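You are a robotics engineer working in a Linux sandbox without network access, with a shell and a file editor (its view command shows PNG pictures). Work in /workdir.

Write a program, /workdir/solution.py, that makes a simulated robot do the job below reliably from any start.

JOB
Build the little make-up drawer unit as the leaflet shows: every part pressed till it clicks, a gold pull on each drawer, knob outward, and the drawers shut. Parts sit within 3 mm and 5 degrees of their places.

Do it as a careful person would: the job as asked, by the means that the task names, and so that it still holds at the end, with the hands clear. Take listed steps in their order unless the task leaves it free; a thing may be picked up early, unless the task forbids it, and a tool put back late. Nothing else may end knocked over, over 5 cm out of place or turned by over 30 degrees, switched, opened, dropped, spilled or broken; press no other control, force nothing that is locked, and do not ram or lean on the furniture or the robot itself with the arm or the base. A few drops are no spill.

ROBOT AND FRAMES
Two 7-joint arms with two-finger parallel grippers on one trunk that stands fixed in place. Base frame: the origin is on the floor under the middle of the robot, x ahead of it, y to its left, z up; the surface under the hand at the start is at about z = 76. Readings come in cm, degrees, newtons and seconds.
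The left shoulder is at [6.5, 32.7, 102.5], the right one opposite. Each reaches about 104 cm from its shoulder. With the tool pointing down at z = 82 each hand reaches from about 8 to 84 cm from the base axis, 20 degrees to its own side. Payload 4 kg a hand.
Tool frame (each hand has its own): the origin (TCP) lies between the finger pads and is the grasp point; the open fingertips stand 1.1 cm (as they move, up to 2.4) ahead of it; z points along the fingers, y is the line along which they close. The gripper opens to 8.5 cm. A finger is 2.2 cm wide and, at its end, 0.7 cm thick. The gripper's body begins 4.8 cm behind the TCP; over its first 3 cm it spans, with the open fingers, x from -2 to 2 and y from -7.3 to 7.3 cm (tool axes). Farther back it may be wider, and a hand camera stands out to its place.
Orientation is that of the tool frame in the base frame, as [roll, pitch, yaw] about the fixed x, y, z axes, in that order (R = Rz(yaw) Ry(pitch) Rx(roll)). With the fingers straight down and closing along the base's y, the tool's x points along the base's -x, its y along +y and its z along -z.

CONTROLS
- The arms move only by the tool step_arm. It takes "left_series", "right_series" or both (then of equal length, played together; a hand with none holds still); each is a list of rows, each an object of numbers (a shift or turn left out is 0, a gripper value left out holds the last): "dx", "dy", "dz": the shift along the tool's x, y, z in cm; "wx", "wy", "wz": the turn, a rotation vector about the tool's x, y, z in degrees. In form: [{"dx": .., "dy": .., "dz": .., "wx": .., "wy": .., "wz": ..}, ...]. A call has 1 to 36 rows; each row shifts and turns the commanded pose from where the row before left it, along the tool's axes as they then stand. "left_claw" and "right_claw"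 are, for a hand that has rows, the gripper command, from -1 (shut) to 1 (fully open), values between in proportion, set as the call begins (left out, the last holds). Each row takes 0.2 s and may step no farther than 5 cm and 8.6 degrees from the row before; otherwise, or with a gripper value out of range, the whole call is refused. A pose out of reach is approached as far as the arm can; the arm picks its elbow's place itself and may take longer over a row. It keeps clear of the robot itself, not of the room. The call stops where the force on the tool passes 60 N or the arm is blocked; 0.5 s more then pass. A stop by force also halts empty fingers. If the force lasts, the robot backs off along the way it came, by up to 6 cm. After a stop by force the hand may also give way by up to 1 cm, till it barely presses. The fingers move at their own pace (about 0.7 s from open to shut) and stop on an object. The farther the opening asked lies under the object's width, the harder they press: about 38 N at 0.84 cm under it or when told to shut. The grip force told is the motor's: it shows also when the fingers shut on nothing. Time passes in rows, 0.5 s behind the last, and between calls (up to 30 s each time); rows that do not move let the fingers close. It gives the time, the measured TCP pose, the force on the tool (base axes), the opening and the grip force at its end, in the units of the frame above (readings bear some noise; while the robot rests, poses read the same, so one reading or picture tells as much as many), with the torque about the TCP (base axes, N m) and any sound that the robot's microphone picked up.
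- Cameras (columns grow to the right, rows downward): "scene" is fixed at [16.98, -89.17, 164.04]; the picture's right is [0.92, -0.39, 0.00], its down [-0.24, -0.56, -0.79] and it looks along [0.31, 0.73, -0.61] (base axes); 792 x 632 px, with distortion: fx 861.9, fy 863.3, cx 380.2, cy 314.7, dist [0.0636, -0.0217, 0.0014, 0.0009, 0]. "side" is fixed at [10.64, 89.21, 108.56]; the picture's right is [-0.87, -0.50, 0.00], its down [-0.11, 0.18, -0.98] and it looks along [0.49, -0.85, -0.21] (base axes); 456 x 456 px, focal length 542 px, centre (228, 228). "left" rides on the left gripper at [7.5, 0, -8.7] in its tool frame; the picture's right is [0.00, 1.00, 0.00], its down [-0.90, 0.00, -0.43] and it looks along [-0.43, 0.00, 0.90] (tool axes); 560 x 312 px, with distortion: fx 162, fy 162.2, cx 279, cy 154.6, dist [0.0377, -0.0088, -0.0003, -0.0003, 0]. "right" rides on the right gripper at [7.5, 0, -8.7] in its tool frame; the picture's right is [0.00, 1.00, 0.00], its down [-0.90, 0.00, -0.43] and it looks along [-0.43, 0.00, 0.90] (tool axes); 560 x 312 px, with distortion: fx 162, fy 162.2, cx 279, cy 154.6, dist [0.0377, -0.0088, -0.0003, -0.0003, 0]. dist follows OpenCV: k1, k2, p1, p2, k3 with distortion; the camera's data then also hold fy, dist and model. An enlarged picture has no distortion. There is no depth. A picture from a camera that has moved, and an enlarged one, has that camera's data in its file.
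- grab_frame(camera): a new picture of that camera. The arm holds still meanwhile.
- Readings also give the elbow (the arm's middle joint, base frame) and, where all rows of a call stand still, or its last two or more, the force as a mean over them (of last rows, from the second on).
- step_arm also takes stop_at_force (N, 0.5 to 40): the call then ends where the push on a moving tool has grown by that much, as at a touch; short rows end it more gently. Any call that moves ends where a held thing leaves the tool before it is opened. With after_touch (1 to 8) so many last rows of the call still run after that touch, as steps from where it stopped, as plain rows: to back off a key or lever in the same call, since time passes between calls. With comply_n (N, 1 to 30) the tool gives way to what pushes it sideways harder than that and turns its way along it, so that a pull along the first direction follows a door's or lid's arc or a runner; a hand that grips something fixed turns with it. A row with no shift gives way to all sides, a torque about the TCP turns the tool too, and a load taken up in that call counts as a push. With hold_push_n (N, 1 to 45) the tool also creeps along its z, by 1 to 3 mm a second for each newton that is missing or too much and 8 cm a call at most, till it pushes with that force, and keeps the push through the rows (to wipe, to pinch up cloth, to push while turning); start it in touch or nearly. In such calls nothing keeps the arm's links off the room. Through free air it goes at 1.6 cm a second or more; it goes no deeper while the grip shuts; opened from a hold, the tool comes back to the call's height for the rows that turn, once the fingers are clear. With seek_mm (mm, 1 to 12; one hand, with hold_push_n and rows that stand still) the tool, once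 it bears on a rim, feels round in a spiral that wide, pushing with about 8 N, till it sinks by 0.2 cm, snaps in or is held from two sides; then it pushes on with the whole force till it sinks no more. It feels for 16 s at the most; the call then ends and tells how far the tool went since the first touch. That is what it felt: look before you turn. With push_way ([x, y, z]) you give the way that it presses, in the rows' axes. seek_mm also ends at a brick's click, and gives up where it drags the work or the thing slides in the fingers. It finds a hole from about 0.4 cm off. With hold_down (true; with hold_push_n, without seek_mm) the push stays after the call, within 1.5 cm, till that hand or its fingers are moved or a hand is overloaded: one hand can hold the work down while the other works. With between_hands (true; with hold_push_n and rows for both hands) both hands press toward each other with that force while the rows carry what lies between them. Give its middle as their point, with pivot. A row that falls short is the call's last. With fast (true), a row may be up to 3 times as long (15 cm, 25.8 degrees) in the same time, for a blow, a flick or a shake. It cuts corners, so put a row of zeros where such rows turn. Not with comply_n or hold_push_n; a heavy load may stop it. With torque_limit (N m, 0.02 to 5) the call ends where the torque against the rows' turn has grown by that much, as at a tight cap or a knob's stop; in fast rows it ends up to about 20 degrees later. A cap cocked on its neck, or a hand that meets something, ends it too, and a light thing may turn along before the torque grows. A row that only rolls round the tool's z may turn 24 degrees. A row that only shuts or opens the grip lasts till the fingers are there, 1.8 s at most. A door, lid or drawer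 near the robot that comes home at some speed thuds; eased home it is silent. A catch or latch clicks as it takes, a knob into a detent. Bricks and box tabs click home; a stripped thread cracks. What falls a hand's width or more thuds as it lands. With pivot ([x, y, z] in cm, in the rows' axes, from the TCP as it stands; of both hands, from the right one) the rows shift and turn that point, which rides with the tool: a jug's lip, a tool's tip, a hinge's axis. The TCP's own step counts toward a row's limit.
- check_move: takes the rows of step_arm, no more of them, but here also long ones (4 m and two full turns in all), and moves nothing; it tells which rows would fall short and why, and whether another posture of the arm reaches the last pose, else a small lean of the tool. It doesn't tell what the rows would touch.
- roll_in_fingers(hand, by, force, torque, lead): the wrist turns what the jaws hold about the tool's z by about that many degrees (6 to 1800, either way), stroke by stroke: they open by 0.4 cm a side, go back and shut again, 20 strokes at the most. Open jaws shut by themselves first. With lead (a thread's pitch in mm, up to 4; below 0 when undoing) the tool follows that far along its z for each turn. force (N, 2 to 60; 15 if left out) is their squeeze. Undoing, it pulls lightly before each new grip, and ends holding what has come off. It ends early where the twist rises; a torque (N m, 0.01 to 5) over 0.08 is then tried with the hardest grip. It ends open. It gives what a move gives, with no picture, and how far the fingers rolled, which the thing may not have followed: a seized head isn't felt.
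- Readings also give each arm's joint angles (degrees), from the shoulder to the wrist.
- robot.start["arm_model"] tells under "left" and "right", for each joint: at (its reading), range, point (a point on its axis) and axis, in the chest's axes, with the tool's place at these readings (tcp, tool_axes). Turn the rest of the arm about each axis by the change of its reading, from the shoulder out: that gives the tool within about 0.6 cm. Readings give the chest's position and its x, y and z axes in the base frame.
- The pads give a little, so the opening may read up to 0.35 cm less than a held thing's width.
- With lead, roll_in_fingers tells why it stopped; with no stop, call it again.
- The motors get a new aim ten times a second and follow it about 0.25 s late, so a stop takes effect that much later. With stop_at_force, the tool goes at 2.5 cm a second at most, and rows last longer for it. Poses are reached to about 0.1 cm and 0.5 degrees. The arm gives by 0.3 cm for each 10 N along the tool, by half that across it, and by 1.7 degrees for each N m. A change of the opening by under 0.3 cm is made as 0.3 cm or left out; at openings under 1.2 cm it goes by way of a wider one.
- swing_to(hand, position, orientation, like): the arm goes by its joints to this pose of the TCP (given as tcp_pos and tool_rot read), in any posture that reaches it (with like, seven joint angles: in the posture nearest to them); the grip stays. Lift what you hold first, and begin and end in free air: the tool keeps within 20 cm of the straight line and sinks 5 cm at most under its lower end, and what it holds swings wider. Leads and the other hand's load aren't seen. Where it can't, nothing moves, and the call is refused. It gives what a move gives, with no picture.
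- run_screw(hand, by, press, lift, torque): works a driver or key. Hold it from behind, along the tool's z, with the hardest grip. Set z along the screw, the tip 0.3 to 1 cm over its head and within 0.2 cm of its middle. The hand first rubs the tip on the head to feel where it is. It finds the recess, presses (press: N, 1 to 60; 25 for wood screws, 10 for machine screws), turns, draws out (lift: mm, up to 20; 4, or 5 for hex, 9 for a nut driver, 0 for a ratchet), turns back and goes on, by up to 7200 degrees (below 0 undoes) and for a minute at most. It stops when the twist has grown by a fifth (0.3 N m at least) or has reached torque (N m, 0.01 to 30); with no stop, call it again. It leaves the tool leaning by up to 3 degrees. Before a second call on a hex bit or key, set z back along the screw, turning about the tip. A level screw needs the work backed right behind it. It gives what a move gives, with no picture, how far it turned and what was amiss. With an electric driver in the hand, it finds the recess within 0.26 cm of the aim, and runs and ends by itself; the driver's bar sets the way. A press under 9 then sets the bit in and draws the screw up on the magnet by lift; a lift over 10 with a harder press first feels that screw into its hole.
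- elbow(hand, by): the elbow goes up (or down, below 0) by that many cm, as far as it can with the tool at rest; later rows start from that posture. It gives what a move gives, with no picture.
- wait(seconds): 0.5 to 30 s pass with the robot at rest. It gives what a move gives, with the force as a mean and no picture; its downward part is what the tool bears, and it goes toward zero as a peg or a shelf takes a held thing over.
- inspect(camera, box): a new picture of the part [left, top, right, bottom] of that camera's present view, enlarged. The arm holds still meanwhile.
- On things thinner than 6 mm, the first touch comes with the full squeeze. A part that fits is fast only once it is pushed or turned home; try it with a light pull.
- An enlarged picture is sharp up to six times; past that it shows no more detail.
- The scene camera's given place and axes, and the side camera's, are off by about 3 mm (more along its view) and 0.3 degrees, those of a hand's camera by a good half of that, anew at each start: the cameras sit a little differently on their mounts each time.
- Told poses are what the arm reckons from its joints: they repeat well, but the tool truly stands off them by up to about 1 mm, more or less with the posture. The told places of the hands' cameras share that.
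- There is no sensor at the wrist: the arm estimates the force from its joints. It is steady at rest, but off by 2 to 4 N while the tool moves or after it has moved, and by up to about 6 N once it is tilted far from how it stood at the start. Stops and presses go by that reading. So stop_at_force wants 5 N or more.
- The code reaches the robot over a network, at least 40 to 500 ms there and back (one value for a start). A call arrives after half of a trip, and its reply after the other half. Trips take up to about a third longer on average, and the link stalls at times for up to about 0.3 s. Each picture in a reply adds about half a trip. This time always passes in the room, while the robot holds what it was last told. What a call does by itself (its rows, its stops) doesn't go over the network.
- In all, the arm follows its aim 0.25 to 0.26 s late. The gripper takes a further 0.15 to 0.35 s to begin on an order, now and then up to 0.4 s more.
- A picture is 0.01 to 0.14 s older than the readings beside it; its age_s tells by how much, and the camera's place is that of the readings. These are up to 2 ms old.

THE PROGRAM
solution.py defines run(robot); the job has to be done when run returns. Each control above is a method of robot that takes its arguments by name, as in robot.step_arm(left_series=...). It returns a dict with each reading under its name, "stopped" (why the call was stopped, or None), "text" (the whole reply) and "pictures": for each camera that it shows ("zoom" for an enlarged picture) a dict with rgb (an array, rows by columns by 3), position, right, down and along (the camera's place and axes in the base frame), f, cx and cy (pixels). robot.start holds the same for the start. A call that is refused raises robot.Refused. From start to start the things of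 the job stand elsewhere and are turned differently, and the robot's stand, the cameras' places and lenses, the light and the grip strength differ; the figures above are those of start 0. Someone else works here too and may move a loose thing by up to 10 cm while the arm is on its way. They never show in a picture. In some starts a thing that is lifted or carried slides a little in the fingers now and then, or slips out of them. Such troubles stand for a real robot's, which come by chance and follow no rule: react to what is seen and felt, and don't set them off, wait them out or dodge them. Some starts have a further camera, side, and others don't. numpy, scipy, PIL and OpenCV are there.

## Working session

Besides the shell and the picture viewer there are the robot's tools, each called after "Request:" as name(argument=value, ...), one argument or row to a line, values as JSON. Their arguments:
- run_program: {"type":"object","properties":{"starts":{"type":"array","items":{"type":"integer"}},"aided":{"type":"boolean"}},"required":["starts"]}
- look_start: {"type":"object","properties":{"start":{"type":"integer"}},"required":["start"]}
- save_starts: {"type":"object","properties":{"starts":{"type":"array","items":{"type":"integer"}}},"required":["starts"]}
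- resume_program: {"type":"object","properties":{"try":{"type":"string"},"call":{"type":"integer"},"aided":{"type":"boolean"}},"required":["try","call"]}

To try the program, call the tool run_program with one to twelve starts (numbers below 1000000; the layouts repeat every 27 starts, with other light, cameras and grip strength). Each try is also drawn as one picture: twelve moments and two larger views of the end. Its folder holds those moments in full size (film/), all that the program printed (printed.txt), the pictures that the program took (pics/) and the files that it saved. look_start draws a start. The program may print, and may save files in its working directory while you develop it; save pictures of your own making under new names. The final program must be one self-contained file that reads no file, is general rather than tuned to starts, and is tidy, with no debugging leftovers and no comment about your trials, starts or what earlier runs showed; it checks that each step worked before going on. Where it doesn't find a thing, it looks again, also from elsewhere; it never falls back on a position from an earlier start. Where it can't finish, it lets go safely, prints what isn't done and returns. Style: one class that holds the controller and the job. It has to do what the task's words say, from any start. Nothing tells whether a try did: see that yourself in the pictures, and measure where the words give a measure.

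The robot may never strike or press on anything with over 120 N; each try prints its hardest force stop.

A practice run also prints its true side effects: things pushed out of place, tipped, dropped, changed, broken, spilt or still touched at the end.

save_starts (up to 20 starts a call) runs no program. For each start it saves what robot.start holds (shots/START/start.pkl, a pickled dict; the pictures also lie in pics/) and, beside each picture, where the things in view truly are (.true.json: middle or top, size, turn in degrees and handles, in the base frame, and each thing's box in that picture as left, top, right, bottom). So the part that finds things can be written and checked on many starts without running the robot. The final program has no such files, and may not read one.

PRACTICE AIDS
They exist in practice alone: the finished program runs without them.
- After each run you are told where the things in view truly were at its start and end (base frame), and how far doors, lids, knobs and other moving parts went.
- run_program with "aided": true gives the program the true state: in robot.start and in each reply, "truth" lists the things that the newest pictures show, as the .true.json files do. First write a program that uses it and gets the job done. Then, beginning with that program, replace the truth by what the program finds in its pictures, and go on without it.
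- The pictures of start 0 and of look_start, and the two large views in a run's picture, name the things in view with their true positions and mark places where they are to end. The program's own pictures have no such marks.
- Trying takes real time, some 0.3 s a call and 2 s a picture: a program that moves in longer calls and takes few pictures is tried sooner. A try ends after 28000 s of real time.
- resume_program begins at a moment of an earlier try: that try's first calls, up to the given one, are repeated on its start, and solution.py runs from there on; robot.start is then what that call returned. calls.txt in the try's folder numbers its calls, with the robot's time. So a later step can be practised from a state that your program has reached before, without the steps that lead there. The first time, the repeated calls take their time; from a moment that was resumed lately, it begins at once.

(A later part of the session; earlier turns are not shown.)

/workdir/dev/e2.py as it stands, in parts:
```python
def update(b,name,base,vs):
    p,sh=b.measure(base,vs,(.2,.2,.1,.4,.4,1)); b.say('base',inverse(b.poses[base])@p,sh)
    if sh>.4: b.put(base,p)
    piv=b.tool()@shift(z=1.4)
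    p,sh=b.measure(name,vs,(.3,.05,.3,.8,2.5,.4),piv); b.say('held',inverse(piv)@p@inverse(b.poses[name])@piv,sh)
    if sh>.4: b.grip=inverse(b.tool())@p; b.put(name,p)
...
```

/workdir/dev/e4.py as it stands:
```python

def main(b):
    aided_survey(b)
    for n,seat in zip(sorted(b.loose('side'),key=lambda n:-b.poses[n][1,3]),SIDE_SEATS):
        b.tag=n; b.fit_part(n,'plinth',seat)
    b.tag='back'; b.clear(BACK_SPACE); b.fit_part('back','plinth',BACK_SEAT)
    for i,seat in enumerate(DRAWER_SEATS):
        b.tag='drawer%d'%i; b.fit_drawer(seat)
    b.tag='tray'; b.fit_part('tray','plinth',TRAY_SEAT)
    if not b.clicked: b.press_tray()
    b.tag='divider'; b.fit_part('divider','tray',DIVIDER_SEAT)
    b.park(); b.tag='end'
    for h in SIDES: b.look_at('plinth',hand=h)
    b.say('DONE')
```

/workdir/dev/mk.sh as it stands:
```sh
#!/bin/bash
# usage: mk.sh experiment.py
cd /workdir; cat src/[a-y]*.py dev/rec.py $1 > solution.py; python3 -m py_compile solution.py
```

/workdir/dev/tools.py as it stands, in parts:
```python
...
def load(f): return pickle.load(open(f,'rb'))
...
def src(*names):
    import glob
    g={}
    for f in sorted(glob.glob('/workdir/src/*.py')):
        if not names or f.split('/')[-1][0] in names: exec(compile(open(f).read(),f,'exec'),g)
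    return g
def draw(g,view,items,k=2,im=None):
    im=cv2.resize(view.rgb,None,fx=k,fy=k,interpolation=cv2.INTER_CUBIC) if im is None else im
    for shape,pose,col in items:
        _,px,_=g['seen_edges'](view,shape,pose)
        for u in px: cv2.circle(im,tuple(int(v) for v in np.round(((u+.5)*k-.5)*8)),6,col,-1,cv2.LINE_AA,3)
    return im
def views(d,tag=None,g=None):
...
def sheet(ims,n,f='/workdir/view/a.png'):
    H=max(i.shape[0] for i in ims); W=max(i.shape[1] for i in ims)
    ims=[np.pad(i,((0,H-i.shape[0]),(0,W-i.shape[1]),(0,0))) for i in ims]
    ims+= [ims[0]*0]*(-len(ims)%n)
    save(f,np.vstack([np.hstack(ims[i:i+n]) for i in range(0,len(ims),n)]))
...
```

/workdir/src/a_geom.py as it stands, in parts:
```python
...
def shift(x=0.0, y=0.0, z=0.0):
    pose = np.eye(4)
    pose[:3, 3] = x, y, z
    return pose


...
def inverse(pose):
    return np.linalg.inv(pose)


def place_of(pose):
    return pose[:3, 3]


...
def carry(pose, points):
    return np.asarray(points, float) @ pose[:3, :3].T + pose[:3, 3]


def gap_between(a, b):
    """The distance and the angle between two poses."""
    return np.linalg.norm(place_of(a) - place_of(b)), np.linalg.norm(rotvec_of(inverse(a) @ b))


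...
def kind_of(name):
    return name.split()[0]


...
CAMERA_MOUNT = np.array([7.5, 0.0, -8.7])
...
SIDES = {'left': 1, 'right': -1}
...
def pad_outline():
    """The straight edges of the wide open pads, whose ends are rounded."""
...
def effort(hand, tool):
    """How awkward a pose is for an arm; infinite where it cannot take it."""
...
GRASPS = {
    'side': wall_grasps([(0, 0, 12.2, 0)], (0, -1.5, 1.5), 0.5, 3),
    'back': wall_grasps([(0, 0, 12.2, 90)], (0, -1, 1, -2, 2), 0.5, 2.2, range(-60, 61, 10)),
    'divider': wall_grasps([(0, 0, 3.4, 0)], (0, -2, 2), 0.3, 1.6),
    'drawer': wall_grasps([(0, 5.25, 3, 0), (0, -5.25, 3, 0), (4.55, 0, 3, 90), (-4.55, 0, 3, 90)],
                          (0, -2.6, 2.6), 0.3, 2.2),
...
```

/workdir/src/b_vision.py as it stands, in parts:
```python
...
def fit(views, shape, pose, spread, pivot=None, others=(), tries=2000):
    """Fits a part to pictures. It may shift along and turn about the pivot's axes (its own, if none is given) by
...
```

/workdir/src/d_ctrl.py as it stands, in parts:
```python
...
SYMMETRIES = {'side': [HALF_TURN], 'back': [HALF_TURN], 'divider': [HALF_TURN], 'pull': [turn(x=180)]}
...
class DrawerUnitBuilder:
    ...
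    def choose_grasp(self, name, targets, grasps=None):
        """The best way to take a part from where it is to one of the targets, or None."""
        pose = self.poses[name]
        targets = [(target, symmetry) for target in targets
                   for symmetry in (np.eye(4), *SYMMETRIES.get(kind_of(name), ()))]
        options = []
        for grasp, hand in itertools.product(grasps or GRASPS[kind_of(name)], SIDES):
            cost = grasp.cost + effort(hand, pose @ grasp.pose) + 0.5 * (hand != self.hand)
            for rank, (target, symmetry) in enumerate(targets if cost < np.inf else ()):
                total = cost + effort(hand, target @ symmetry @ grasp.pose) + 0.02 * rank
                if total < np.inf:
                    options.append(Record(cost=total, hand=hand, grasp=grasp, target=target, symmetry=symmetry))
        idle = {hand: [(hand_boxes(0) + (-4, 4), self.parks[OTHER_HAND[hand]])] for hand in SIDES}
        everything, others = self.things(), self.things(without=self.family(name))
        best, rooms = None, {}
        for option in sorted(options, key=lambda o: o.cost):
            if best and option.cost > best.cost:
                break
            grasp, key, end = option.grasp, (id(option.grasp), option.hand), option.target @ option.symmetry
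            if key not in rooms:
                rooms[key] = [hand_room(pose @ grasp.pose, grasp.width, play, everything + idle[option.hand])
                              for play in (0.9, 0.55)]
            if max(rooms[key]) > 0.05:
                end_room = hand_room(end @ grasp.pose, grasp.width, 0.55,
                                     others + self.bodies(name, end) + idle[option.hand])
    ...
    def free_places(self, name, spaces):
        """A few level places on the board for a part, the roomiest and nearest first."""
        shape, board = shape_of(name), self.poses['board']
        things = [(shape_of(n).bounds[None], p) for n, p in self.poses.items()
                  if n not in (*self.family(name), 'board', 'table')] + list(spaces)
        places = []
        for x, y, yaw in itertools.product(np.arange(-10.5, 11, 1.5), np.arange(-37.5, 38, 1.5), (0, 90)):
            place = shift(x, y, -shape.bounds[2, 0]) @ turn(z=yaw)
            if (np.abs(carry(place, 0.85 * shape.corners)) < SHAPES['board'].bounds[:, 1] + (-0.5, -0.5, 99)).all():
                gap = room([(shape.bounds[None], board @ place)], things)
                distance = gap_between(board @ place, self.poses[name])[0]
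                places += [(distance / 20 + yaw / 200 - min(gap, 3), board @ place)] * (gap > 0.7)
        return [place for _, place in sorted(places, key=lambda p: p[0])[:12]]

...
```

```bash
cd /workdir && python3 - <<'E'
s=open('src/d_ctrl.py').read()
s=s.replace("""                distance = gap_between(board @ place, self.poses[name])[0]
                places += [(distance / 20 + yaw / 200 - min(gap, 3), board @ place)] * (gap > 0.7)
""","""                if gap > 0.7:
                    distance = gap_between(board @ place, self.poses[name])[0]
                    places.append((distance / 20 + yaw / 200 - min(gap, 3), board @ place))
""")
open('src/d_ctrl.py','w').write(s)
E
dev/mk.sh dev/e4.py && python3 dev/mock.py $(seq 0 19) $(seq 21 26) 2>&1 | cut -c1-330
```

```text
side1:right side2:right backleft:3.39 pull2:right drawer1:left pull2:right drawer1:right drawer2:left pull3:left drawer2:right drawer3:left pull1:left drawer3:right trayright:0.44 dividerright:2.21 
side1:right side2:right backright:2.8 drawer1:right pull3:left drawer1:left drawer2:left pull2:left drawer2:left drawer3:left pull1:left drawer3:left trayright:1.63 dividerright:2.16 
side1:right side2:right backright:7.15 pull2:right pull3:left drawer1:left pull2:right drawer1:left drawer2:left pull3:left drawer2:left drawer3:left pull1:left drawer3:left trayright:0.89 dividerright:1.82 
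side1:right side2:right backright:7.15 pull3:right drawer2:left pull3:left drawer2:left drawer1:left pull1:left drawer1:left drawer3:left pull2:left pull2:left drawer3:left trayright:1.24 dividerright:1.82 
side1:right side2:right backright:0.62 drawer1:right pull2:left drawer1:left drawer2:left pull3:left drawer2:left drawer3:left pull1:left drawer3:left trayleft:0.18 dividerright:1.96 
side1:right side2:right backright:7.1 drawer1:right pull2:left drawer1:left drawer2:left pull1:left drawer2:left drawer3:left pull3:left drawer3:left trayright:2.33 dividerright:2.32 
side1:right side2:right backright:0.62 pull1:right pull3:right drawer2:left pull1:left drawer2:left drawer1:left pull3:left drawer1:left drawer3:left pull2:left drawer3:left trayleft:0.28 dividerright:1.96 
side1:right side2:right backright:0.62 drawer1:right pull3:left drawer1:left drawer2:left pull2:left drawer2:left drawer3:left pull1:left drawer3:left trayleft:0.52 dividerright:1.96 
side1:right side2:right backright:0.62 drawer1:right pull1:right drawer1:left drawer2:left pull3:left drawer2:left drawer3:left pull2:left drawer3:left trayleft:0.28 dividerright:1.96 
side1:right side2:right backright:7.15 pull3:right drawer2:left pull3:left drawer2:left drawer1:left pull2:left drawer1:left drawer3:left pull1:left drawer3:left trayright:0.78 dividerright:1.82 
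side1:right side2:right backright:2.21 pull3:right drawer1:right pull3:right drawer1:right drawer2:left pull2:left drawer2:left drawer3:left pull1:left drawer3:left trayleft:0.28 dividerright:2.33 
side1:right side2:right backright:2.21 pull3:right drawer1:right pull3:right drawer1:right drawer2:left pull1:left drawer2:left drawer3:left pull2:left drawer3:left trayleft:0.28 dividerright:2.33 
side1:right side2:right backleft:3.39 drawer1:left pull2:left drawer1:right drawer2:left pull3:left drawer2:right drawer3:left pull1:left drawer3:right trayleft:0.78 dividerright:2.71 
side1:right side2:right backright:0.62 pull2:right drawer1:right pull2:right drawer1:left drawer2:left pull3:left drawer2:left drawer3:left pull1:left drawer3:left trayleft:0.28 dividerright:1.96 
side1:right side2:right backright:1.53 drawer1:right pull3:right drawer1:left drawer2:left pull1:left drawer2:left drawer3:left pull2:left drawer3:left trayright:0.67 dividerright:1.56 
side1:right side2:right backright:2.21 pull1:right pull3:right drawer1:right pull1:right drawer1:right drawer2:left pull3:right drawer2:right drawer3:left pull2:left drawer3:left trayright:0.78 dividerright:1.83 
side1:right side2:right backright:1.53 trayright:0.16 drawer1:right pull3:left drawer1:left drawer2:left pull2:left drawer2:left drawer3:left pull1:left drawer3:left trayright:0.67 dividerright:1.56 
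side1:right side2:right backright:1.53 drawer1:right pull3:left drawer1:left drawer2:left pull2:left drawer2:left drawer3:left pull1:left drawer3:left trayright:0.86 dividerright:1.56 
side1:right side2:right backright:0.62 drawer1:right pull3:left drawer1:left drawer2:left pull2:left drawer2:left drawer3:left pull1:left drawer3:left trayleft:0.52 dividerright:1.96 
side1:right side2:right backright:1.84 pull2:right pull3:left drawer1:left pull2:right drawer1:left drawer2:left pull1:left drawer2:left drawer3:left pull3:left drawer3:left trayleft:0.76 dividerright:2.39 
side1:right side2:right backright:7.47 pull3:right drawer1:right pull3:right drawer1:right drawer2:left pull1:left drawer2:left drawer3:left pull2:left drawer3:left trayleft:0.33 dividerright:3.9 
side1:right side2:right backright:7.15 pull1:left pull3:right drawer1:right pull3:right drawer1:left drawer2:left pull1:left drawer2:left drawer3:left pull2:left drawer3:left trayright:1.57 dividerright:1.82 
side1:right side2:right backright:1.84 pull2:right pull3:left drawer1:left pull2:right drawer1:left drawer2:left pull1:left drawer2:left drawer3:left pull3:left drawer3:left trayright:0.84 dividerright:1.89 
side1:right side2:right backright:0.35 pull3:right drawer1:right pull3:right drawer1:left drawer2:left pull2:left drawer2:left drawer3:left pull1:left drawer3:left trayright:0.78 dividerright:1.12 
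side1:right side2:right backright:1.53 drawer1:right pull1:right drawer1:left drawer2:left pull2:left drawer2:left drawer3:left pull3:left drawer3:left trayright:0.67 dividerright:1.56 
side1:right side2:right backright:7.1 pull1:left drawer1:left pull2:left drawer1:left drawer2:left pull1:left drawer2:left drawer3:left pull3:left drawer3:left trayright:1.56 dividerright:2.32 
posture! right 413 [ 71. 124. -15.]
start 0 done 444.59999999998774 10.2
posture! right 354 [ 71. 119. -10.]
start 1 done 392.59999999999 6.5
start 2 done 424.0999999999888 11.2
start 3 done 401.69999999998987 15.3
start 4 done 367.0999999999914 5.0
start 5 done 400.4999999999896 5.7
start 6 done 392.49999999999034 9.2
start 7 done 374.49999999999096 4.9
start 8 done 355.29999999999194 4.2
start 9 done 390.89999999999026 6.6
start 10 done 381.6999999999908 6.8
start 11 done 387.69999999999044 7.5
posture! right 381 [ 71. 124. -15.]
start 12 done 412.8999999999892 7.0
start 13 done 396.79999999999 8.0
start 14 done 371.8999999999911 4.7
start 15 done 425.0999999999886 11.5
start 16 done 397.69999999999 6.5
start 17 done 373.699999999991 4.1
start 18 done 365.0999999999915 4.8
start 19 done 422.2999999999888 9.2
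start 21 done 388.0999999999904 6.9
start 22 done 421.69999999998885 8.1
start 23 done 424.19999999998873 8.9
start 24 done 384.6999999999906 5.9
start 25 done 362.2999999999916 3.7
start 26 done 383.0999999999907 5.3
```

```bash
cd /workdir && python3 - <<'E'
s=open('src/d_ctrl.py').read()
s=s.replace("""                total = cost + effort(hand, target @ symmetry @ grasp.pose) + 0.02 * rank
""","""                end = target @ symmetry @ grasp.pose
                total = cost + (effort(hand, end) + effort(hand, shift(z=4.5) @ end)) / 2 + 0.02 * rank
""")
open('src/d_ctrl.py','w').write(s)
import pickle
st=pickle.load(open('shots/0/start.pkl','rb'))
print([j['range'] for j in st['arm_model']['right']['joints']] if 'joints' in st['arm_model']['right'] else st['arm_model']['right'])
E
dev/mk.sh dev/e4.py && python3 dev/mock.py 0 1 12 21 3 5 2>&1 | cut -c1-330
```

```text
{'at': [14.94, 20.77, -23.92, 71.16, 8.31, 89.71, 142.5], 'range': [[-175.0, 175.0], [-126.0, 126.0], [-175.0, 175.0], [2.0, 145.0], [-175.0, 175.0], [-117.0, 117.0], [-175.0, 175.0]], 'point': [[6.0, -33.0, -12.84], [6.14, -33.52, 0.0], [13.51, -32.21, 19.67], [20.34, -29.79, 39.43], [36.49, -16.6, 39.42], [44.88, -10.14, 39.37], [44.88, -10.13, 22.62]], 'axis': [[0.0, 0.0, 1.0], [-0.2578, 0.9662, 0.0], [-0.3427, -0.0914, -0.935], [-0.6019, 0.7855, 0.1438], [-0.7933, -0.6088, 0.005], [-0.6088, 0.7933, -0.0008], [-0.0005, 0.0006, 1.0]], 'slides': [False, False, False, False, False, False, False], 'tcp': [44.89, -10.14, 8.42], 'tool_axes': [[-1.0, 0.0, -0.0005], [0.0, 1.0, -0.0006], [0.0005, -0.0006, -1.0]]}
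side1:right side2:right backleft:3.54 pull2:right drawer1:left pull2:right drawer1:right drawer2:left pull3:left drawer2:right drawer3:left pull1:left drawer3:right trayright:0.65 dividerright:2.27 
side1:right side2:right backright:3.02 drawer1:right pull3:left drawer1:left drawer2:left pull2:left drawer2:left drawer3:left pull1:left drawer3:left trayright:1.71 dividerright:2.21 
side1:right side2:right backleft:3.54 drawer1:left pull2:left drawer1:right drawer2:left pull3:left drawer2:right drawer3:left pull1:left drawer3:right trayleft:0.78 dividerright:2.77 
side1:right side2:right backright:8.29 pull3:right drawer1:right pull3:right drawer1:right drawer2:left pull1:left drawer2:left drawer3:left pull2:left drawer3:left trayleft:0.49 dividerright:3.94 
side1:right side2:right backright:8.07 pull3:right drawer2:left pull3:left drawer2:left drawer1:left pull1:left drawer1:left drawer3:left pull2:left pull2:left drawer3:left trayright:1.43 dividerright:2.04 
side1:right side2:right backright:7.64 drawer1:right pull2:left drawer1:left drawer2:left pull1:left drawer2:left drawer3:left pull3:left drawer3:left trayright:2.78 dividerright:2.68 
posture! right 410 [ 71. 124. -15.]
start 0 done 441.19999999998794 9.1
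posture! right 354 [ 71. 119. -10.]
start 1 done 392.59999999999 5.0
posture! right 384 [ 71. 124. -15.]
start 12 done 415.2999999999891 5.8
start 21 done 386.1999999999906 7.6
start 3 done 402.29999999998984 15.6
start 5 done 397.49999999998977 4.8
```

```bash
cd /workdir && python3 - <<'E'
s=open('src/d_ctrl.py').read()
old=s[s.index("        pose = self.poses[name]\n        targets = [(target"):s.index("        idle = {hand:")]
s=s.replace(old,'''        pose = self.poses[name]
        ends = list(itertools.product(targets, (np.eye(4), *SYMMETRIES.get(kind_of(name), ()))))
        top = max((p[2, 3] for p in (pose, *targets))) + 4.5

        def effort_at(hand, part, grasp):
            return sum(effort(hand, shift(z=z - part[2, 3]) @ part @ grasp.pose) for z in (part[2, 3], top)) / 2

        options = []
        for grasp, hand in itertools.product(grasps or GRASPS[kind_of(name)], SIDES):
            cost = grasp.cost + effort_at(hand, pose, grasp) + 0.5 * (hand != self.hand)
            for rank, (target, symmetry) in enumerate(ends if cost < np.inf else ()):
                total = cost + effort_at(hand, target @ symmetry, grasp) + 0.02 * rank
                if total < np.inf:
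                    options.append(Record(cost=total, hand=hand, grasp=grasp, target=target, symmetry=symmetry))
''')
open('src/d_ctrl.py','w').write(s)
E
dev/mk.sh dev/e4.py && python3 dev/mock.py 0 1 12 21 3 5 2>&1 | cut -c1-330
```

```text
side1:right side2:right backright:3.72 pull2:right drawer1:left pull2:right drawer1:right drawer2:left pull3:left drawer2:right drawer3:left pull1:left drawer3:right trayright:0.63 dividerright:2.36 
side1:right side2:right backright:3.03 drawer1:right pull3:left drawer1:left drawer2:left pull2:left drawer2:left drawer3:left pull1:left drawer3:left trayright:2.04 dividerright:2.13 
side1:right side2:right backright:3.72 drawer1:right pull2:left drawer1:right drawer2:left pull3:left drawer2:right drawer3:left pull1:left drawer3:right trayright:0.77 dividerright:2.36 
side1:right side2:right backright:8.38 pull3:right drawer1:right pull3:right drawer1:right drawer2:left pull1:left drawer2:left drawer3:left pull2:left drawer3:left trayleft:0.72 dividerright:3.28 
side1:right side2:right backright:8.32 pull3:right drawer2:left pull3:left drawer2:left drawer1:left pull1:left drawer1:left drawer3:left pull2:left pull2:left drawer3:left trayright:1.43 dividerright:1.88 
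side1:right side2:right backright:7.86 drawer1:right pull2:left drawer1:left drawer2:left pull1:left drawer2:left drawer3:left pull3:left drawer3:left trayright:3.3 dividerright:2.54 
start 0 done 424.49999999998875 7.2
start 1 done 380.6999999999906 4.2
start 12 done 395.49999999999005 5.7
start 21 done 388.2999999999904 9.5
start 3 done 405.0999999999897 16.2
start 5 done 394.29999999998995 6.5
```

Request:
run_program(
  starts=[0,9,21,4],
  aided=true,
)

```text
start 0: the program ran to its end; ended at 521 s after 308 calls; force stops 0; side effects: mini pull2 is still touched; picture: runs/013_start0/film.png
truly, at the start (base frame, cm): pink drawer middle [55.1, 25.5, 78.4], turned -90.0 degrees; pink drawer middle [67.9, 25.5, 78.4], turned -90.0 degrees; pink drawer middle [64.8, 41.0, 78.4], turned 30.0 degrees; ribbed side panel middle [67.7, -22.4, 83.0], turned -90.0 degrees; ribbed side panel middle [67.7, -27.9, 83.0], turned -90.0 degrees; plain back panel middle [69.3, -11.5, 83.0], turned -90.0 degrees; cream top tray middle [56.1, -11.5, 79.5], turned -90.0 degrees; divider middle [55.3, -25.5, 78.6], turned -90.0 degrees; gold drawer pull middle [50.3, 40.0, 77.7], turned 37.0 degrees; gold drawer pull middle [58.6, 14.6, 77.7], turned -105.0 degrees; gold drawer pull middle [54.5, 39.0, 77.7], turned 76.0 degrees; drawer kit board middle [61.5, 8.0, 77.2], turned -90.0 degrees; cream plinth middle [67.6, 8.0, 77.7], turned -90.0 degrees
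truly, at the end (base frame, cm): pink drawer middle [67.1, 8.1, 80.0], turned -90.0 degrees; pink drawer middle [54.3, 9.4, 78.4], turned -91.0 degrees; pink drawer middle [64.8, 41.0, 78.4], turned 30.0 degrees; ribbed side panel middle [66.8, 13.9, 83.6], turned -89.0 degrees; ribbed side panel middle [66.9, 2.4, 83.6], turned -89.0 degrees; plain back panel middle [72.0, 8.2, 83.6], turned -90.0 degrees; cream top tray middle [56.1, -11.5, 79.5], turned -90.0 degrees; divider middle [55.3, -25.5, 78.6], turned -90.0 degrees; gold drawer pull middle [50.3, 40.0, 77.7], turned 37.0 degrees; gold drawer pull middle [61.9, 8.1, 80.7], turned -90.0 degrees; gold drawer pull middle [49.3, 9.2, 84.0], turned -89.0 degrees; drawer kit board middle [61.5, 8.0, 77.2], turned -90.0 degrees; cream plinth middle [67.5, 8.1, 77.7], turned -89.0 degrees; drawer kit leaflet middle [84.3, 8.0, 89.3], turned -90.0 degrees
EXC

start 9: the program ran to its end; ended at 547 s after 352 calls; force stops 0; side effects: mini top is still touched; picture: runs/013_start9/film.png
truly, at the start (base frame, cm): pink drawer middle [56.8, 17.6, 78.4], turned -96.0 degrees; pink drawer middle [72.9, 10.5, 78.4], turned -90.0 degrees; pink drawer middle [75.0, 26.6, 78.4], turned -123.0 degrees; ribbed side panel middle [72.7, -37.4, 83.0], turned -90.0 degrees; ribbed side panel middle [72.7, -42.9, 83.0], turned -90.0 degrees; plain back panel middle [74.3, -26.5, 83.0], turned -90.0 degrees; cream top tray middle [59.7, -27.8, 79.5], turned 18.0 degrees; divider middle [60.3, -40.5, 78.6], turned -90.0 degrees; gold drawer pull middle [59.6, 32.1, 77.7], turned 88.0 degrees; gold drawer pull middle [54.2, 27.0, 77.7], turned 153.0 degrees; gold drawer pull middle [55.4, -0.2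, 77.7], turned -32.0 degrees; drawer kit board middle [66.5, -7.0, 77.2], turned -90.0 degrees
truly, at the end (base frame, cm): pink drawer middle [72.1, -6.7, 83.5], turned -88.0 degrees; pink drawer middle [72.1, -6.7, 80.0], turned -88.0 degrees; pink drawer middle [72.1, -6.7, 87.0], turned -88.0 degrees; ribbed side panel middle [71.7, -1.0, 83.6], turned -88.0 degrees; ribbed side panel middle [72.1, -12.5, 83.6], turned -88.0 degrees; plain back panel middle [77.1, -6.5, 83.6], turned -88.0 degrees; cream top tray middle [72.6, -6.6, 95.2], turned -88.0 degrees; divider middle [60.3, -40.5, 78.6], turned -90.0 degrees; gold drawer pull middle [67.0, -6.9, 87.7], turned -89.0 degrees; gold drawer pull middle [67.0, -6.9, 84.2], turned -89.0 degrees; gold drawer pull middle [66.9, -6.9, 80.7], turned -88.0 degrees; cream plinth middle [72.5, -6.7, 77.7], turned -88.0 degrees; drawer kit leaflet middle [89.3, -7.0, 89.3], turned -90.0 degrees; drawer kit board middle [66.5, -7.0, 77.2], turned -90.0 degrees; eye pencil middle [101.9, -16.8, 83.5], turned -89.0 degrees; blusher brush middle [106.4, -17.1, 83.3], turned -89.0 degrees
EXC

start 21: the program ran to its end; ended at 454 s after 284 calls; force stops 0; side effects: none; picture: runs/013_start21/film.png
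truly, at the start (base frame, cm): pink drawer middle [57.1, 21.9, 78.4], turned -83.0 degrees; pink drawer middle [72.9, 20.5, 78.4], turned -90.0 degrees; pink drawer middle [70.5, 35.7, 78.4], turned 86.0 degrees; ribbed side panel middle [72.7, -27.4, 83.0], turned -90.0 degrees; ribbed side panel middle [72.7, -32.9, 83.0], turned -90.0 degrees; plain back panel middle [74.3, -16.5, 83.0], turned -90.0 degrees; cream top tray middle [61.1, -16.5, 79.5], turned -90.0 degrees; divider middle [60.3, -30.5, 78.6], turned -90.0 degrees; gold drawer pull middle [56.7, 39.2, 77.7], turned -157.0 degrees; gold drawer pull middle [62.0, 40.7, 77.7], turned -85.0 degrees; gold drawer pull middle [57.6, 5.6, 77.7], turned 56.0 degrees; drawer kit board middle [66.5, 3.0, 77.2], turned -90.0 degrees; cream plinth middle [72.6, 3.0, 77.7], turned -90.0 degrees
truly, at the end (base frame, cm): pink drawer middle [72.0, 3.3, 80.0], turned -89.0 degrees; pink drawer middle [72.0, 3.1, 83.5], turned -89.0 degrees; pink drawer middle [59.4, 17.6, 78.4], turned -14.0 degrees; ribbed side panel middle [71.8, 9.0, 83.6], turned -89.0 degrees; ribbed side panel middle [71.9, -2.5, 83.6], turned -89.0 degrees; plain back panel middle [77.0, 3.3, 83.6], turned -89.0 degrees; cream top tray middle [61.1, -16.5, 79.5], turned -90.0 degrees; divider middle [60.3, -30.5, 78.6], turned -90.0 degrees; gold drawer pull middle [66.8, 3.1, 84.2], turned -88.0 degrees; gold drawer pull middle [62.0, 40.7, 77.7], turned -85.0 degrees; gold drawer pull middle [66.9, 3.2, 80.7], turned -89.0 degrees; cream plinth middle [72.4, 3.2, 77.7], turned -89.0 degrees; drawer kit board middle [66.5, 3.0, 77.2], turned -90.0 degrees; drawer kit leaflet middle [89.3, 3.0, 89.3], turned -90.0 degrees; eye pencil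 middle [101.9, -6.8, 83.5], turned -89.0 degrees
EXC

start 4: the program ran to its end; ended at 222 s after 122 calls; force stops 0; side effects: none; picture: runs/013_start4/film.png
truly, at the start (base frame, cm): pink drawer middle [48.9, 5.8, 78.4], turned -20.0 degrees; pink drawer middle [62.9, 15.5, 78.4], turned -90.0 degrees; pink drawer middle [61.1, 37.0, 78.4], turned -55.0 degrees; ribbed side panel middle [62.7, -32.4, 83.0], turned -90.0 degrees; ribbed side panel middle [62.7, -37.9, 83.0], turned -90.0 degrees; plain back panel middle [64.3, -21.5, 83.0], turned -90.0 degrees; cream top tray middle [48.6, -19.5, 79.5], turned -73.0 degrees; divider middle [50.3, -35.5, 78.6], turned -90.0 degrees; gold drawer pull middle [45.6, 34.5, 77.7], turned 28.0 degrees; gold drawer pull middle [47.5, 26.9, 77.7], turned -14.0 degrees; gold drawer pull middle [64.3, 25.4, 77.7], turned -88.0 degrees; drawer kit board middle [56.5, -2.0, 77.2], turned -90.0 degrees; cream plinth middle [62.6, -2.0, 77.7], turned -90.0 degrees; drawer kit leaflet middle [79.3, -2.0, 89.3], turned -90.0 degrees; eye pencil middle [91.9, -11.8, 83.5], turned -89.0 degrees
truly, at the end (base frame, cm): pink drawer middle [50.0, -2.0, 78.4], turned -90.0 degrees; pink drawer middle [62.9, 15.5, 78.4], turned -90.0 degrees; pink drawer middle [61.1, 37.0, 78.4], turned -55.0 degrees; ribbed side panel middle [61.8, 3.8, 83.6], turned -89.0 degrees; ribbed side panel middle [61.9, -7.7, 83.6], turned -89.0 degrees; plain back panel middle [67.0, -1.8, 83.6], turned -89.0 degrees; cream top tray middle [48.6, -19.5, 79.5], turned -73.0 degrees; divider middle [50.3, -35.5, 78.6], turned -90.0 degrees; gold drawer pull middle [45.6, 34.5, 77.7], turned 28.0 degrees; gold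 drawer pull middle [51.8, 18.6, 77.7], turned -6.0 degrees; gold drawer pull middle [64.3, 25.4, 77.7], turned -88.0 degrees; drawer kit board middle [56.5, -2.0, 77.2], turned -90.0 degrees; cream plinth middle [62.5, -1.9, 77.7], turned -89.0 degrees; drawer kit leaflet middle [79.3, -2.0, 89.3], turned -90.0 degrees
EXC
```

```bash
cd /workdir && for s in 0 9 21 4; do echo == $s; grep -E "^(RuntimeError|pressed|MOUNTED|cal)" runs/013_start$s/log.txt | cut -c1-120; done; grep -vE "^  #" runs/013_start0/log.txt | sed -n 24,90p | cut -c1-130
```

```text
== 0
cal left [ 0.06  0.06 -0.28] 0.8702389
cal left [ 0.06  0.05 -0.45] 0.8610179
cal right [-0.   -0.17  0.02] 0.984375
cal right [-0.01 -0.17  0.03] 0.9018319
pressed [-2.9 -0.7 15.6] True
MOUNTED side 1 [-0.04  0.11  0.1   0.19 -0.52  0.08]
pressed [-2.2 -1.4 16.1] True
MOUNTED side 2 [-0.02 -0.02  0.03  0.22 -0.24 -0.22]
pressed [ 0.1  0.7 21.1] True
MOUNTED back [ 0.08  0.    0.02 -0.58 -0.39 -0.11]
pressed [-3.6 -1.4 14.8] True
MOUNTED pull 2 [-0.18 -0.   -0.19  0.36 -0.62  0.24]
RuntimeError: the pull does not go into its seat
== 9
cal left [-0.05  0.16  0.2 ] 0.95616627
cal left [-0.06  0.16  0.21] 0.98985994
cal right [ 0.03 -0.02  0.19] 0.9875156
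cal right [ 0.03 -0.01  0.18] 0.84498453
pressed [-2.9  0.2 14.9] True
MOUNTED side 1 [-0.16  0.09  0.08  0.13 -0.25 -0.08]
pressed [-2.7 -0.4 15.4] True
MOUNTED side 2 [-0.14  0.    0.07  0.09 -0.15 -0.26]
pressed [-3.5 -2.3 21.5] True
MOUNTED back [ 0.11  0.41 -0.12  1.11 -0.23 -0.05]
pressed [-1.3  0.3  5.5] True
MOUNTED pull 3 [ 0.11 -0.11 -0.    0.16 -0.63  0.08]
pressed [-3.   0.1 10.5] True
MOUNTED pull 2 [ 0.1  -0.08 -0.04  0.15 -0.16  0.27]
pressed [-1.4  1.5 10.6] True
MOUNTED pull 1 [ 0.1  -0.05 -0.03 -0.04 -0.15 -0.26]
RuntimeError: the plinth is not where it was
== 21
cal left [ 0.01 -0.28  0.01] 0.9647192
cal left [ 0.01 -0.28  0.02] 0.87384486
cal right [-0.07  0.12  0.05] 0.81831604
cal right [-0.08  0.13  0.07] 0.9131961
pressed [-2.4 -0.5 13.2] True
MOUNTED side 1 [-0.07  0.1   0.06  0.22 -0.62  0.02]
pressed [-1.6 -2.1 14.4] True
MOUNTED side 2 [-0.11 -0.06 -0.01 -0.18 -0.24  0.16]
pressed [-1.7 -1.7 18.7] True
MOUNTED back [ 0.03  0.37  0.03  0.88 -0.13  0.25]
pressed [-0.4 -0.9 -0.3] True
MOUNTED pull 3 [-0.03 -0.04 -0.12  0.19 -0.57 -0.29]
pressed [-1.8 -0.7  0.1] True
MOUNTED pull 1 [-0.01  0.23 -0.05 -0.34 -0.8   0.07]
RuntimeError: the drawer slipped out of the fingers
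== 4
cal left [-0.16  0.13  0.25] 0.98119843
cal left [-0.17  0.13  0.27] 0.9094032
cal right [-0.1  -0.02 -0.08] 0.9843176
cal right [-0.1  -0.02 -0.08] 0.88714397
pressed [-2.4 -1.3 17.7] True
MOUNTED side 1 [-0.09  0.14  0.11  0.12 -0.49  0.21]
pressed [-3.4 -1.2 18.1] True
MOUNTED side 2 [-0.11 -0.04 -0.02 -0.21  0.19 -0.18]
pressed [-1.8 -0.6 25.8] True
MOUNTED back [ 0.12  0.2   0.06  0.4  -0.72  0.21]
RuntimeError: the fingers missed the pull
PLAN side 1 right 1.89 0.9 [  -2.19   -0.     12.4  -173.87    0.    -46.59]
measure side 1 1 [-0.15  0.02  0.   -0.76 -0.03  0.1 ] 0.8496791
measure plinth 2 [-0.01  0.08 -0.09  0.14  0.02  0.08] 0.7699863
measure plinth 1 [ 0.02 -0.24  0.35 -0.16  0.12 -0.05] 0.9590187
measure side 1 2 [ 0.13 -0.04  0.04 -0.23 -0.13  0.25] 0.69447327
measure plinth 2 [ 0.   -0.05 -0.07  0.12  0.06  0.04] 0.7945109
measure plinth 1 [ 0.02 -0.19  0.42 -0.24  0.09 -0.07] 0.9567568
measure side 1 2 [-0.06 -0.02  0.06 -0.04 -0.16  0.24] 0.71900874
creep [ 0.06 -0.04  0.07 -0.05 -0.32 -0.2 ]
creep [-0.02 -0.02 -0.03  0.14  0.09  0.2 ]
creep [0.01 0.09 0.02 0.14 0.09 0.2 ]
creep [-0.07 -0.07 -0.02 -0.3   0.28 -0.15]
follow [ 0.09  0.03 -0.01  0.21 -0.28  0.1 ] [ 0.6 -1.5  1.3]
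follow [-0.01  0.03  0.2   0.01 -0.02  0.08] [-0.2 -1.9  0.6]
pressed [-2.9 -0.7 15.6] True
MOUNTED side 1 [-0.04  0.11  0.1   0.19 -0.52  0.08]
measure plinth 1 [-0.04  0.03 -0.02 -0.13  0.09  0.41] 0.83498716
PLAN side 2 right 0.42 0.9 [  -0.36   -0.     12.54 -178.46    0.    -23.49]
measure side 2 1 [ 0.11  0.    0.   -0.76 -0.02  0.07] 0.85437334
measure plinth 2 [-0.05  0.07 -0.08  0.05  0.01 -0.05] 0.820104
measure plinth 1 [ 0.07 -0.33  0.48  0.04  0.17 -0.1 ] 0.76553893
measure side 2 2 [-0.17 -0.02  0.18  0.04 -0.34  0.13] 0.722266
measure plinth 2 [ 0.01 -0.03  0.01 -0.34 -0.02  0.04] 0.80631816
measure plinth 1 [ 0.06 -0.29  0.49  0.36  0.19 -0.11] 0.7382663
measure side 2 2 [ 0.04 -0.03  0.03 -0.11 -0.   -0.  ] 0.69844544
creep [ 0.03 -0.01  0.    0.04 -0.1  -0.19]
creep [ 0.01 -0.04  0.   -0.02 -0.1   0.29]
creep [ 0.02 -0.05 -0.05 -0.06 -0.1  -0.21]
creep [ 0.05  0.06 -0.04 -0.06 -0.1  -0.21]
follow [-0.08 -0.05 -0.01  0.06  0.2   0.21] [ 0.  -0.4  0.3]
follow [-0.01 -0.02  0.15  0.03  0.06 -0.08] [-0.1 -0.8  2.3]
pressed [-2.2 -1.4 16.1] True
MOUNTED side 2 [-0.02 -0.02  0.03  0.22 -0.24 -0.22]
measure plinth 1 [-0.12 -0.05  0.04  0.1   0.03 -0.33] 0.77331084
PLAN back left 3.68 0.9 [   0.      1.89   12.54  104.09 -104.09   37.89]
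measure back 1 [-0.05  0.04 -0.01 -0.05 -0.09  0.19] 0.75
measure plinth 2 [-0.04  0.12  0.16  0.28  0.18  0.09] 0.73811
measure plinth 1 [ 0.12  0.21 -0.24 -0.08 -0.17  0.3 ] 0.6339992
measure back 2 [ 0.01 -0.03  0.05 -0.08 -0.39  0.03] 0.813297
measure plinth 2 [ 0.1   0.07  0.19 -0.11 -0.27  0.04] 0.8152543
measure plinth 1 [ 0.04  0.13 -0.41  0.   -0.02  0.24] 0.6294891
measure back 2 [-0.    0.01 -0.23 -0.16  0.32  0.23] 0.7592593
creep [ 0.05  0.03  0.01 -0.02  0.1   0.17]
creep [-0.05  0.05  0.07 -0.02  0.04 -0.16]
creep [-0.04 -0.01  0.05 -0.12  0.05 -0.26]
creep [ 0.08 -0.06 -0.05 -0.12  0.02  0.24]
follow [-0.01  0.03  0.01  0.12 -0.02 -0.24] [-0.4  0.3  1.9]
follow [ 0.03  0.05  0.15  0.02 -0.09 -0.27] [-1.3  0.   4. ]
pressed [ 0.1  0.7 21.1] True
MOUNTED back [ 0.08  0.    0.02 -0.58 -0.39 -0.11]
measure plinth 1 [ 0.    0.06  0.02 -0.07 -0.01  0.42] 0.77361107
PLAN pull 2 right 2.3 0.9 [ -1.4    0.     2.05   0.   165.     0.  ]
measure pull 2 1 [-0.05  0.08 -0.06  0.01  0.14 -0.09] 0.82122135
measure pull 2 1 [-0.18  0.01  0.31 -0.02 -1.68  0.01] 0.96862715
PLAN drawer 1 left 0.5 0.9 [   4.55   -0.      3.38 -127.28  127.28    0.  ]
measure drawer 1 1 [-0.4  -0.01 -0.04 -0.2  -0.02  0.09] 0.66970116
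measure drawer 1 1 [ 0.08 -0.01 -0.53  0.04 -0.47  0.06] 0.8031646
PLAN pull 2 right 1.76 0.9 [  -1.4    -0.      2.05 -178.46    0.    -23.49]
measure pull 2 1 [-0.2  -0.13  0.   -0.02  0.1   0.24] 0.73392785
measure drawer 1 2 [ 0.01  0.14 -0.32 -0.02  0.07  0.26] 0.76100737
measure drawer 1 1 [-0.01 -0.33  0.43 -0.06  0.15 -0.17] 0.9293774
measure pull 2 2 [-0.11 -0.02  0.32  0.06 -1.31 -0.01] 0.7016933
measure drawer 1 2 [ 0.    0.01 -0.08  0.01  0.12 -0.08] 0.77501744
measure drawer 1 1 [-0.02 -0.32  0.52 -0.1   0.1  -0.11] 0.9291888
measure pull 2 2 [ 0.03 -0.   -0.13  0.03  0.13 -0.04] 0.8131868
creep [ 0.01 -0.01  0.07 -0.07  0.12 -0.15]
creep [ 0.01 -0.02 -0.04 -0.27 -0.38  0.39]
```

```bash
cd /workdir/dev && cat > t4.py <<'E'
from tools import *
import glob
g=src('a','b'); globals().update({k:v for k,v in g.items() if not k.startswith('__')})
np.set_printoptions(precision=2,suppress=True,linewidth=200)
ims=[]
for d in ['013_start0','013_start9']:
    for v in views('/workdir/runs/'+d,'cal',g)[:3]:
        o=pad_outline(); v.blockers=[]
        v.eye=carry(v.tool,CAMERA_MOUNT)
        p,s=fit([v],o,v.tool,(.2,.2,.2,0,0,0)); print(d,v.hand,-place_of(inverse(v.tool)@p),s)
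        ims.append(draw(g,v,[(o,p,(0,255,0))],k=1.5))
sheet(ims,2)
E
python3 t4.py
```

```text
013_start0 left [ 0.06  0.06 -0.28] 0.8702389
013_start0 left [ 0.06  0.05 -0.28] 0.92476153
013_start0 right [-0.   -0.17  0.02] 0.984375
013_start9 left [-0.05  0.16  0.2 ] 0.95616627
013_start9 left [-0.05  0.16  0.21] 0.9921875
013_start9 right [ 0.03 -0.02  0.19] 0.9875156
```

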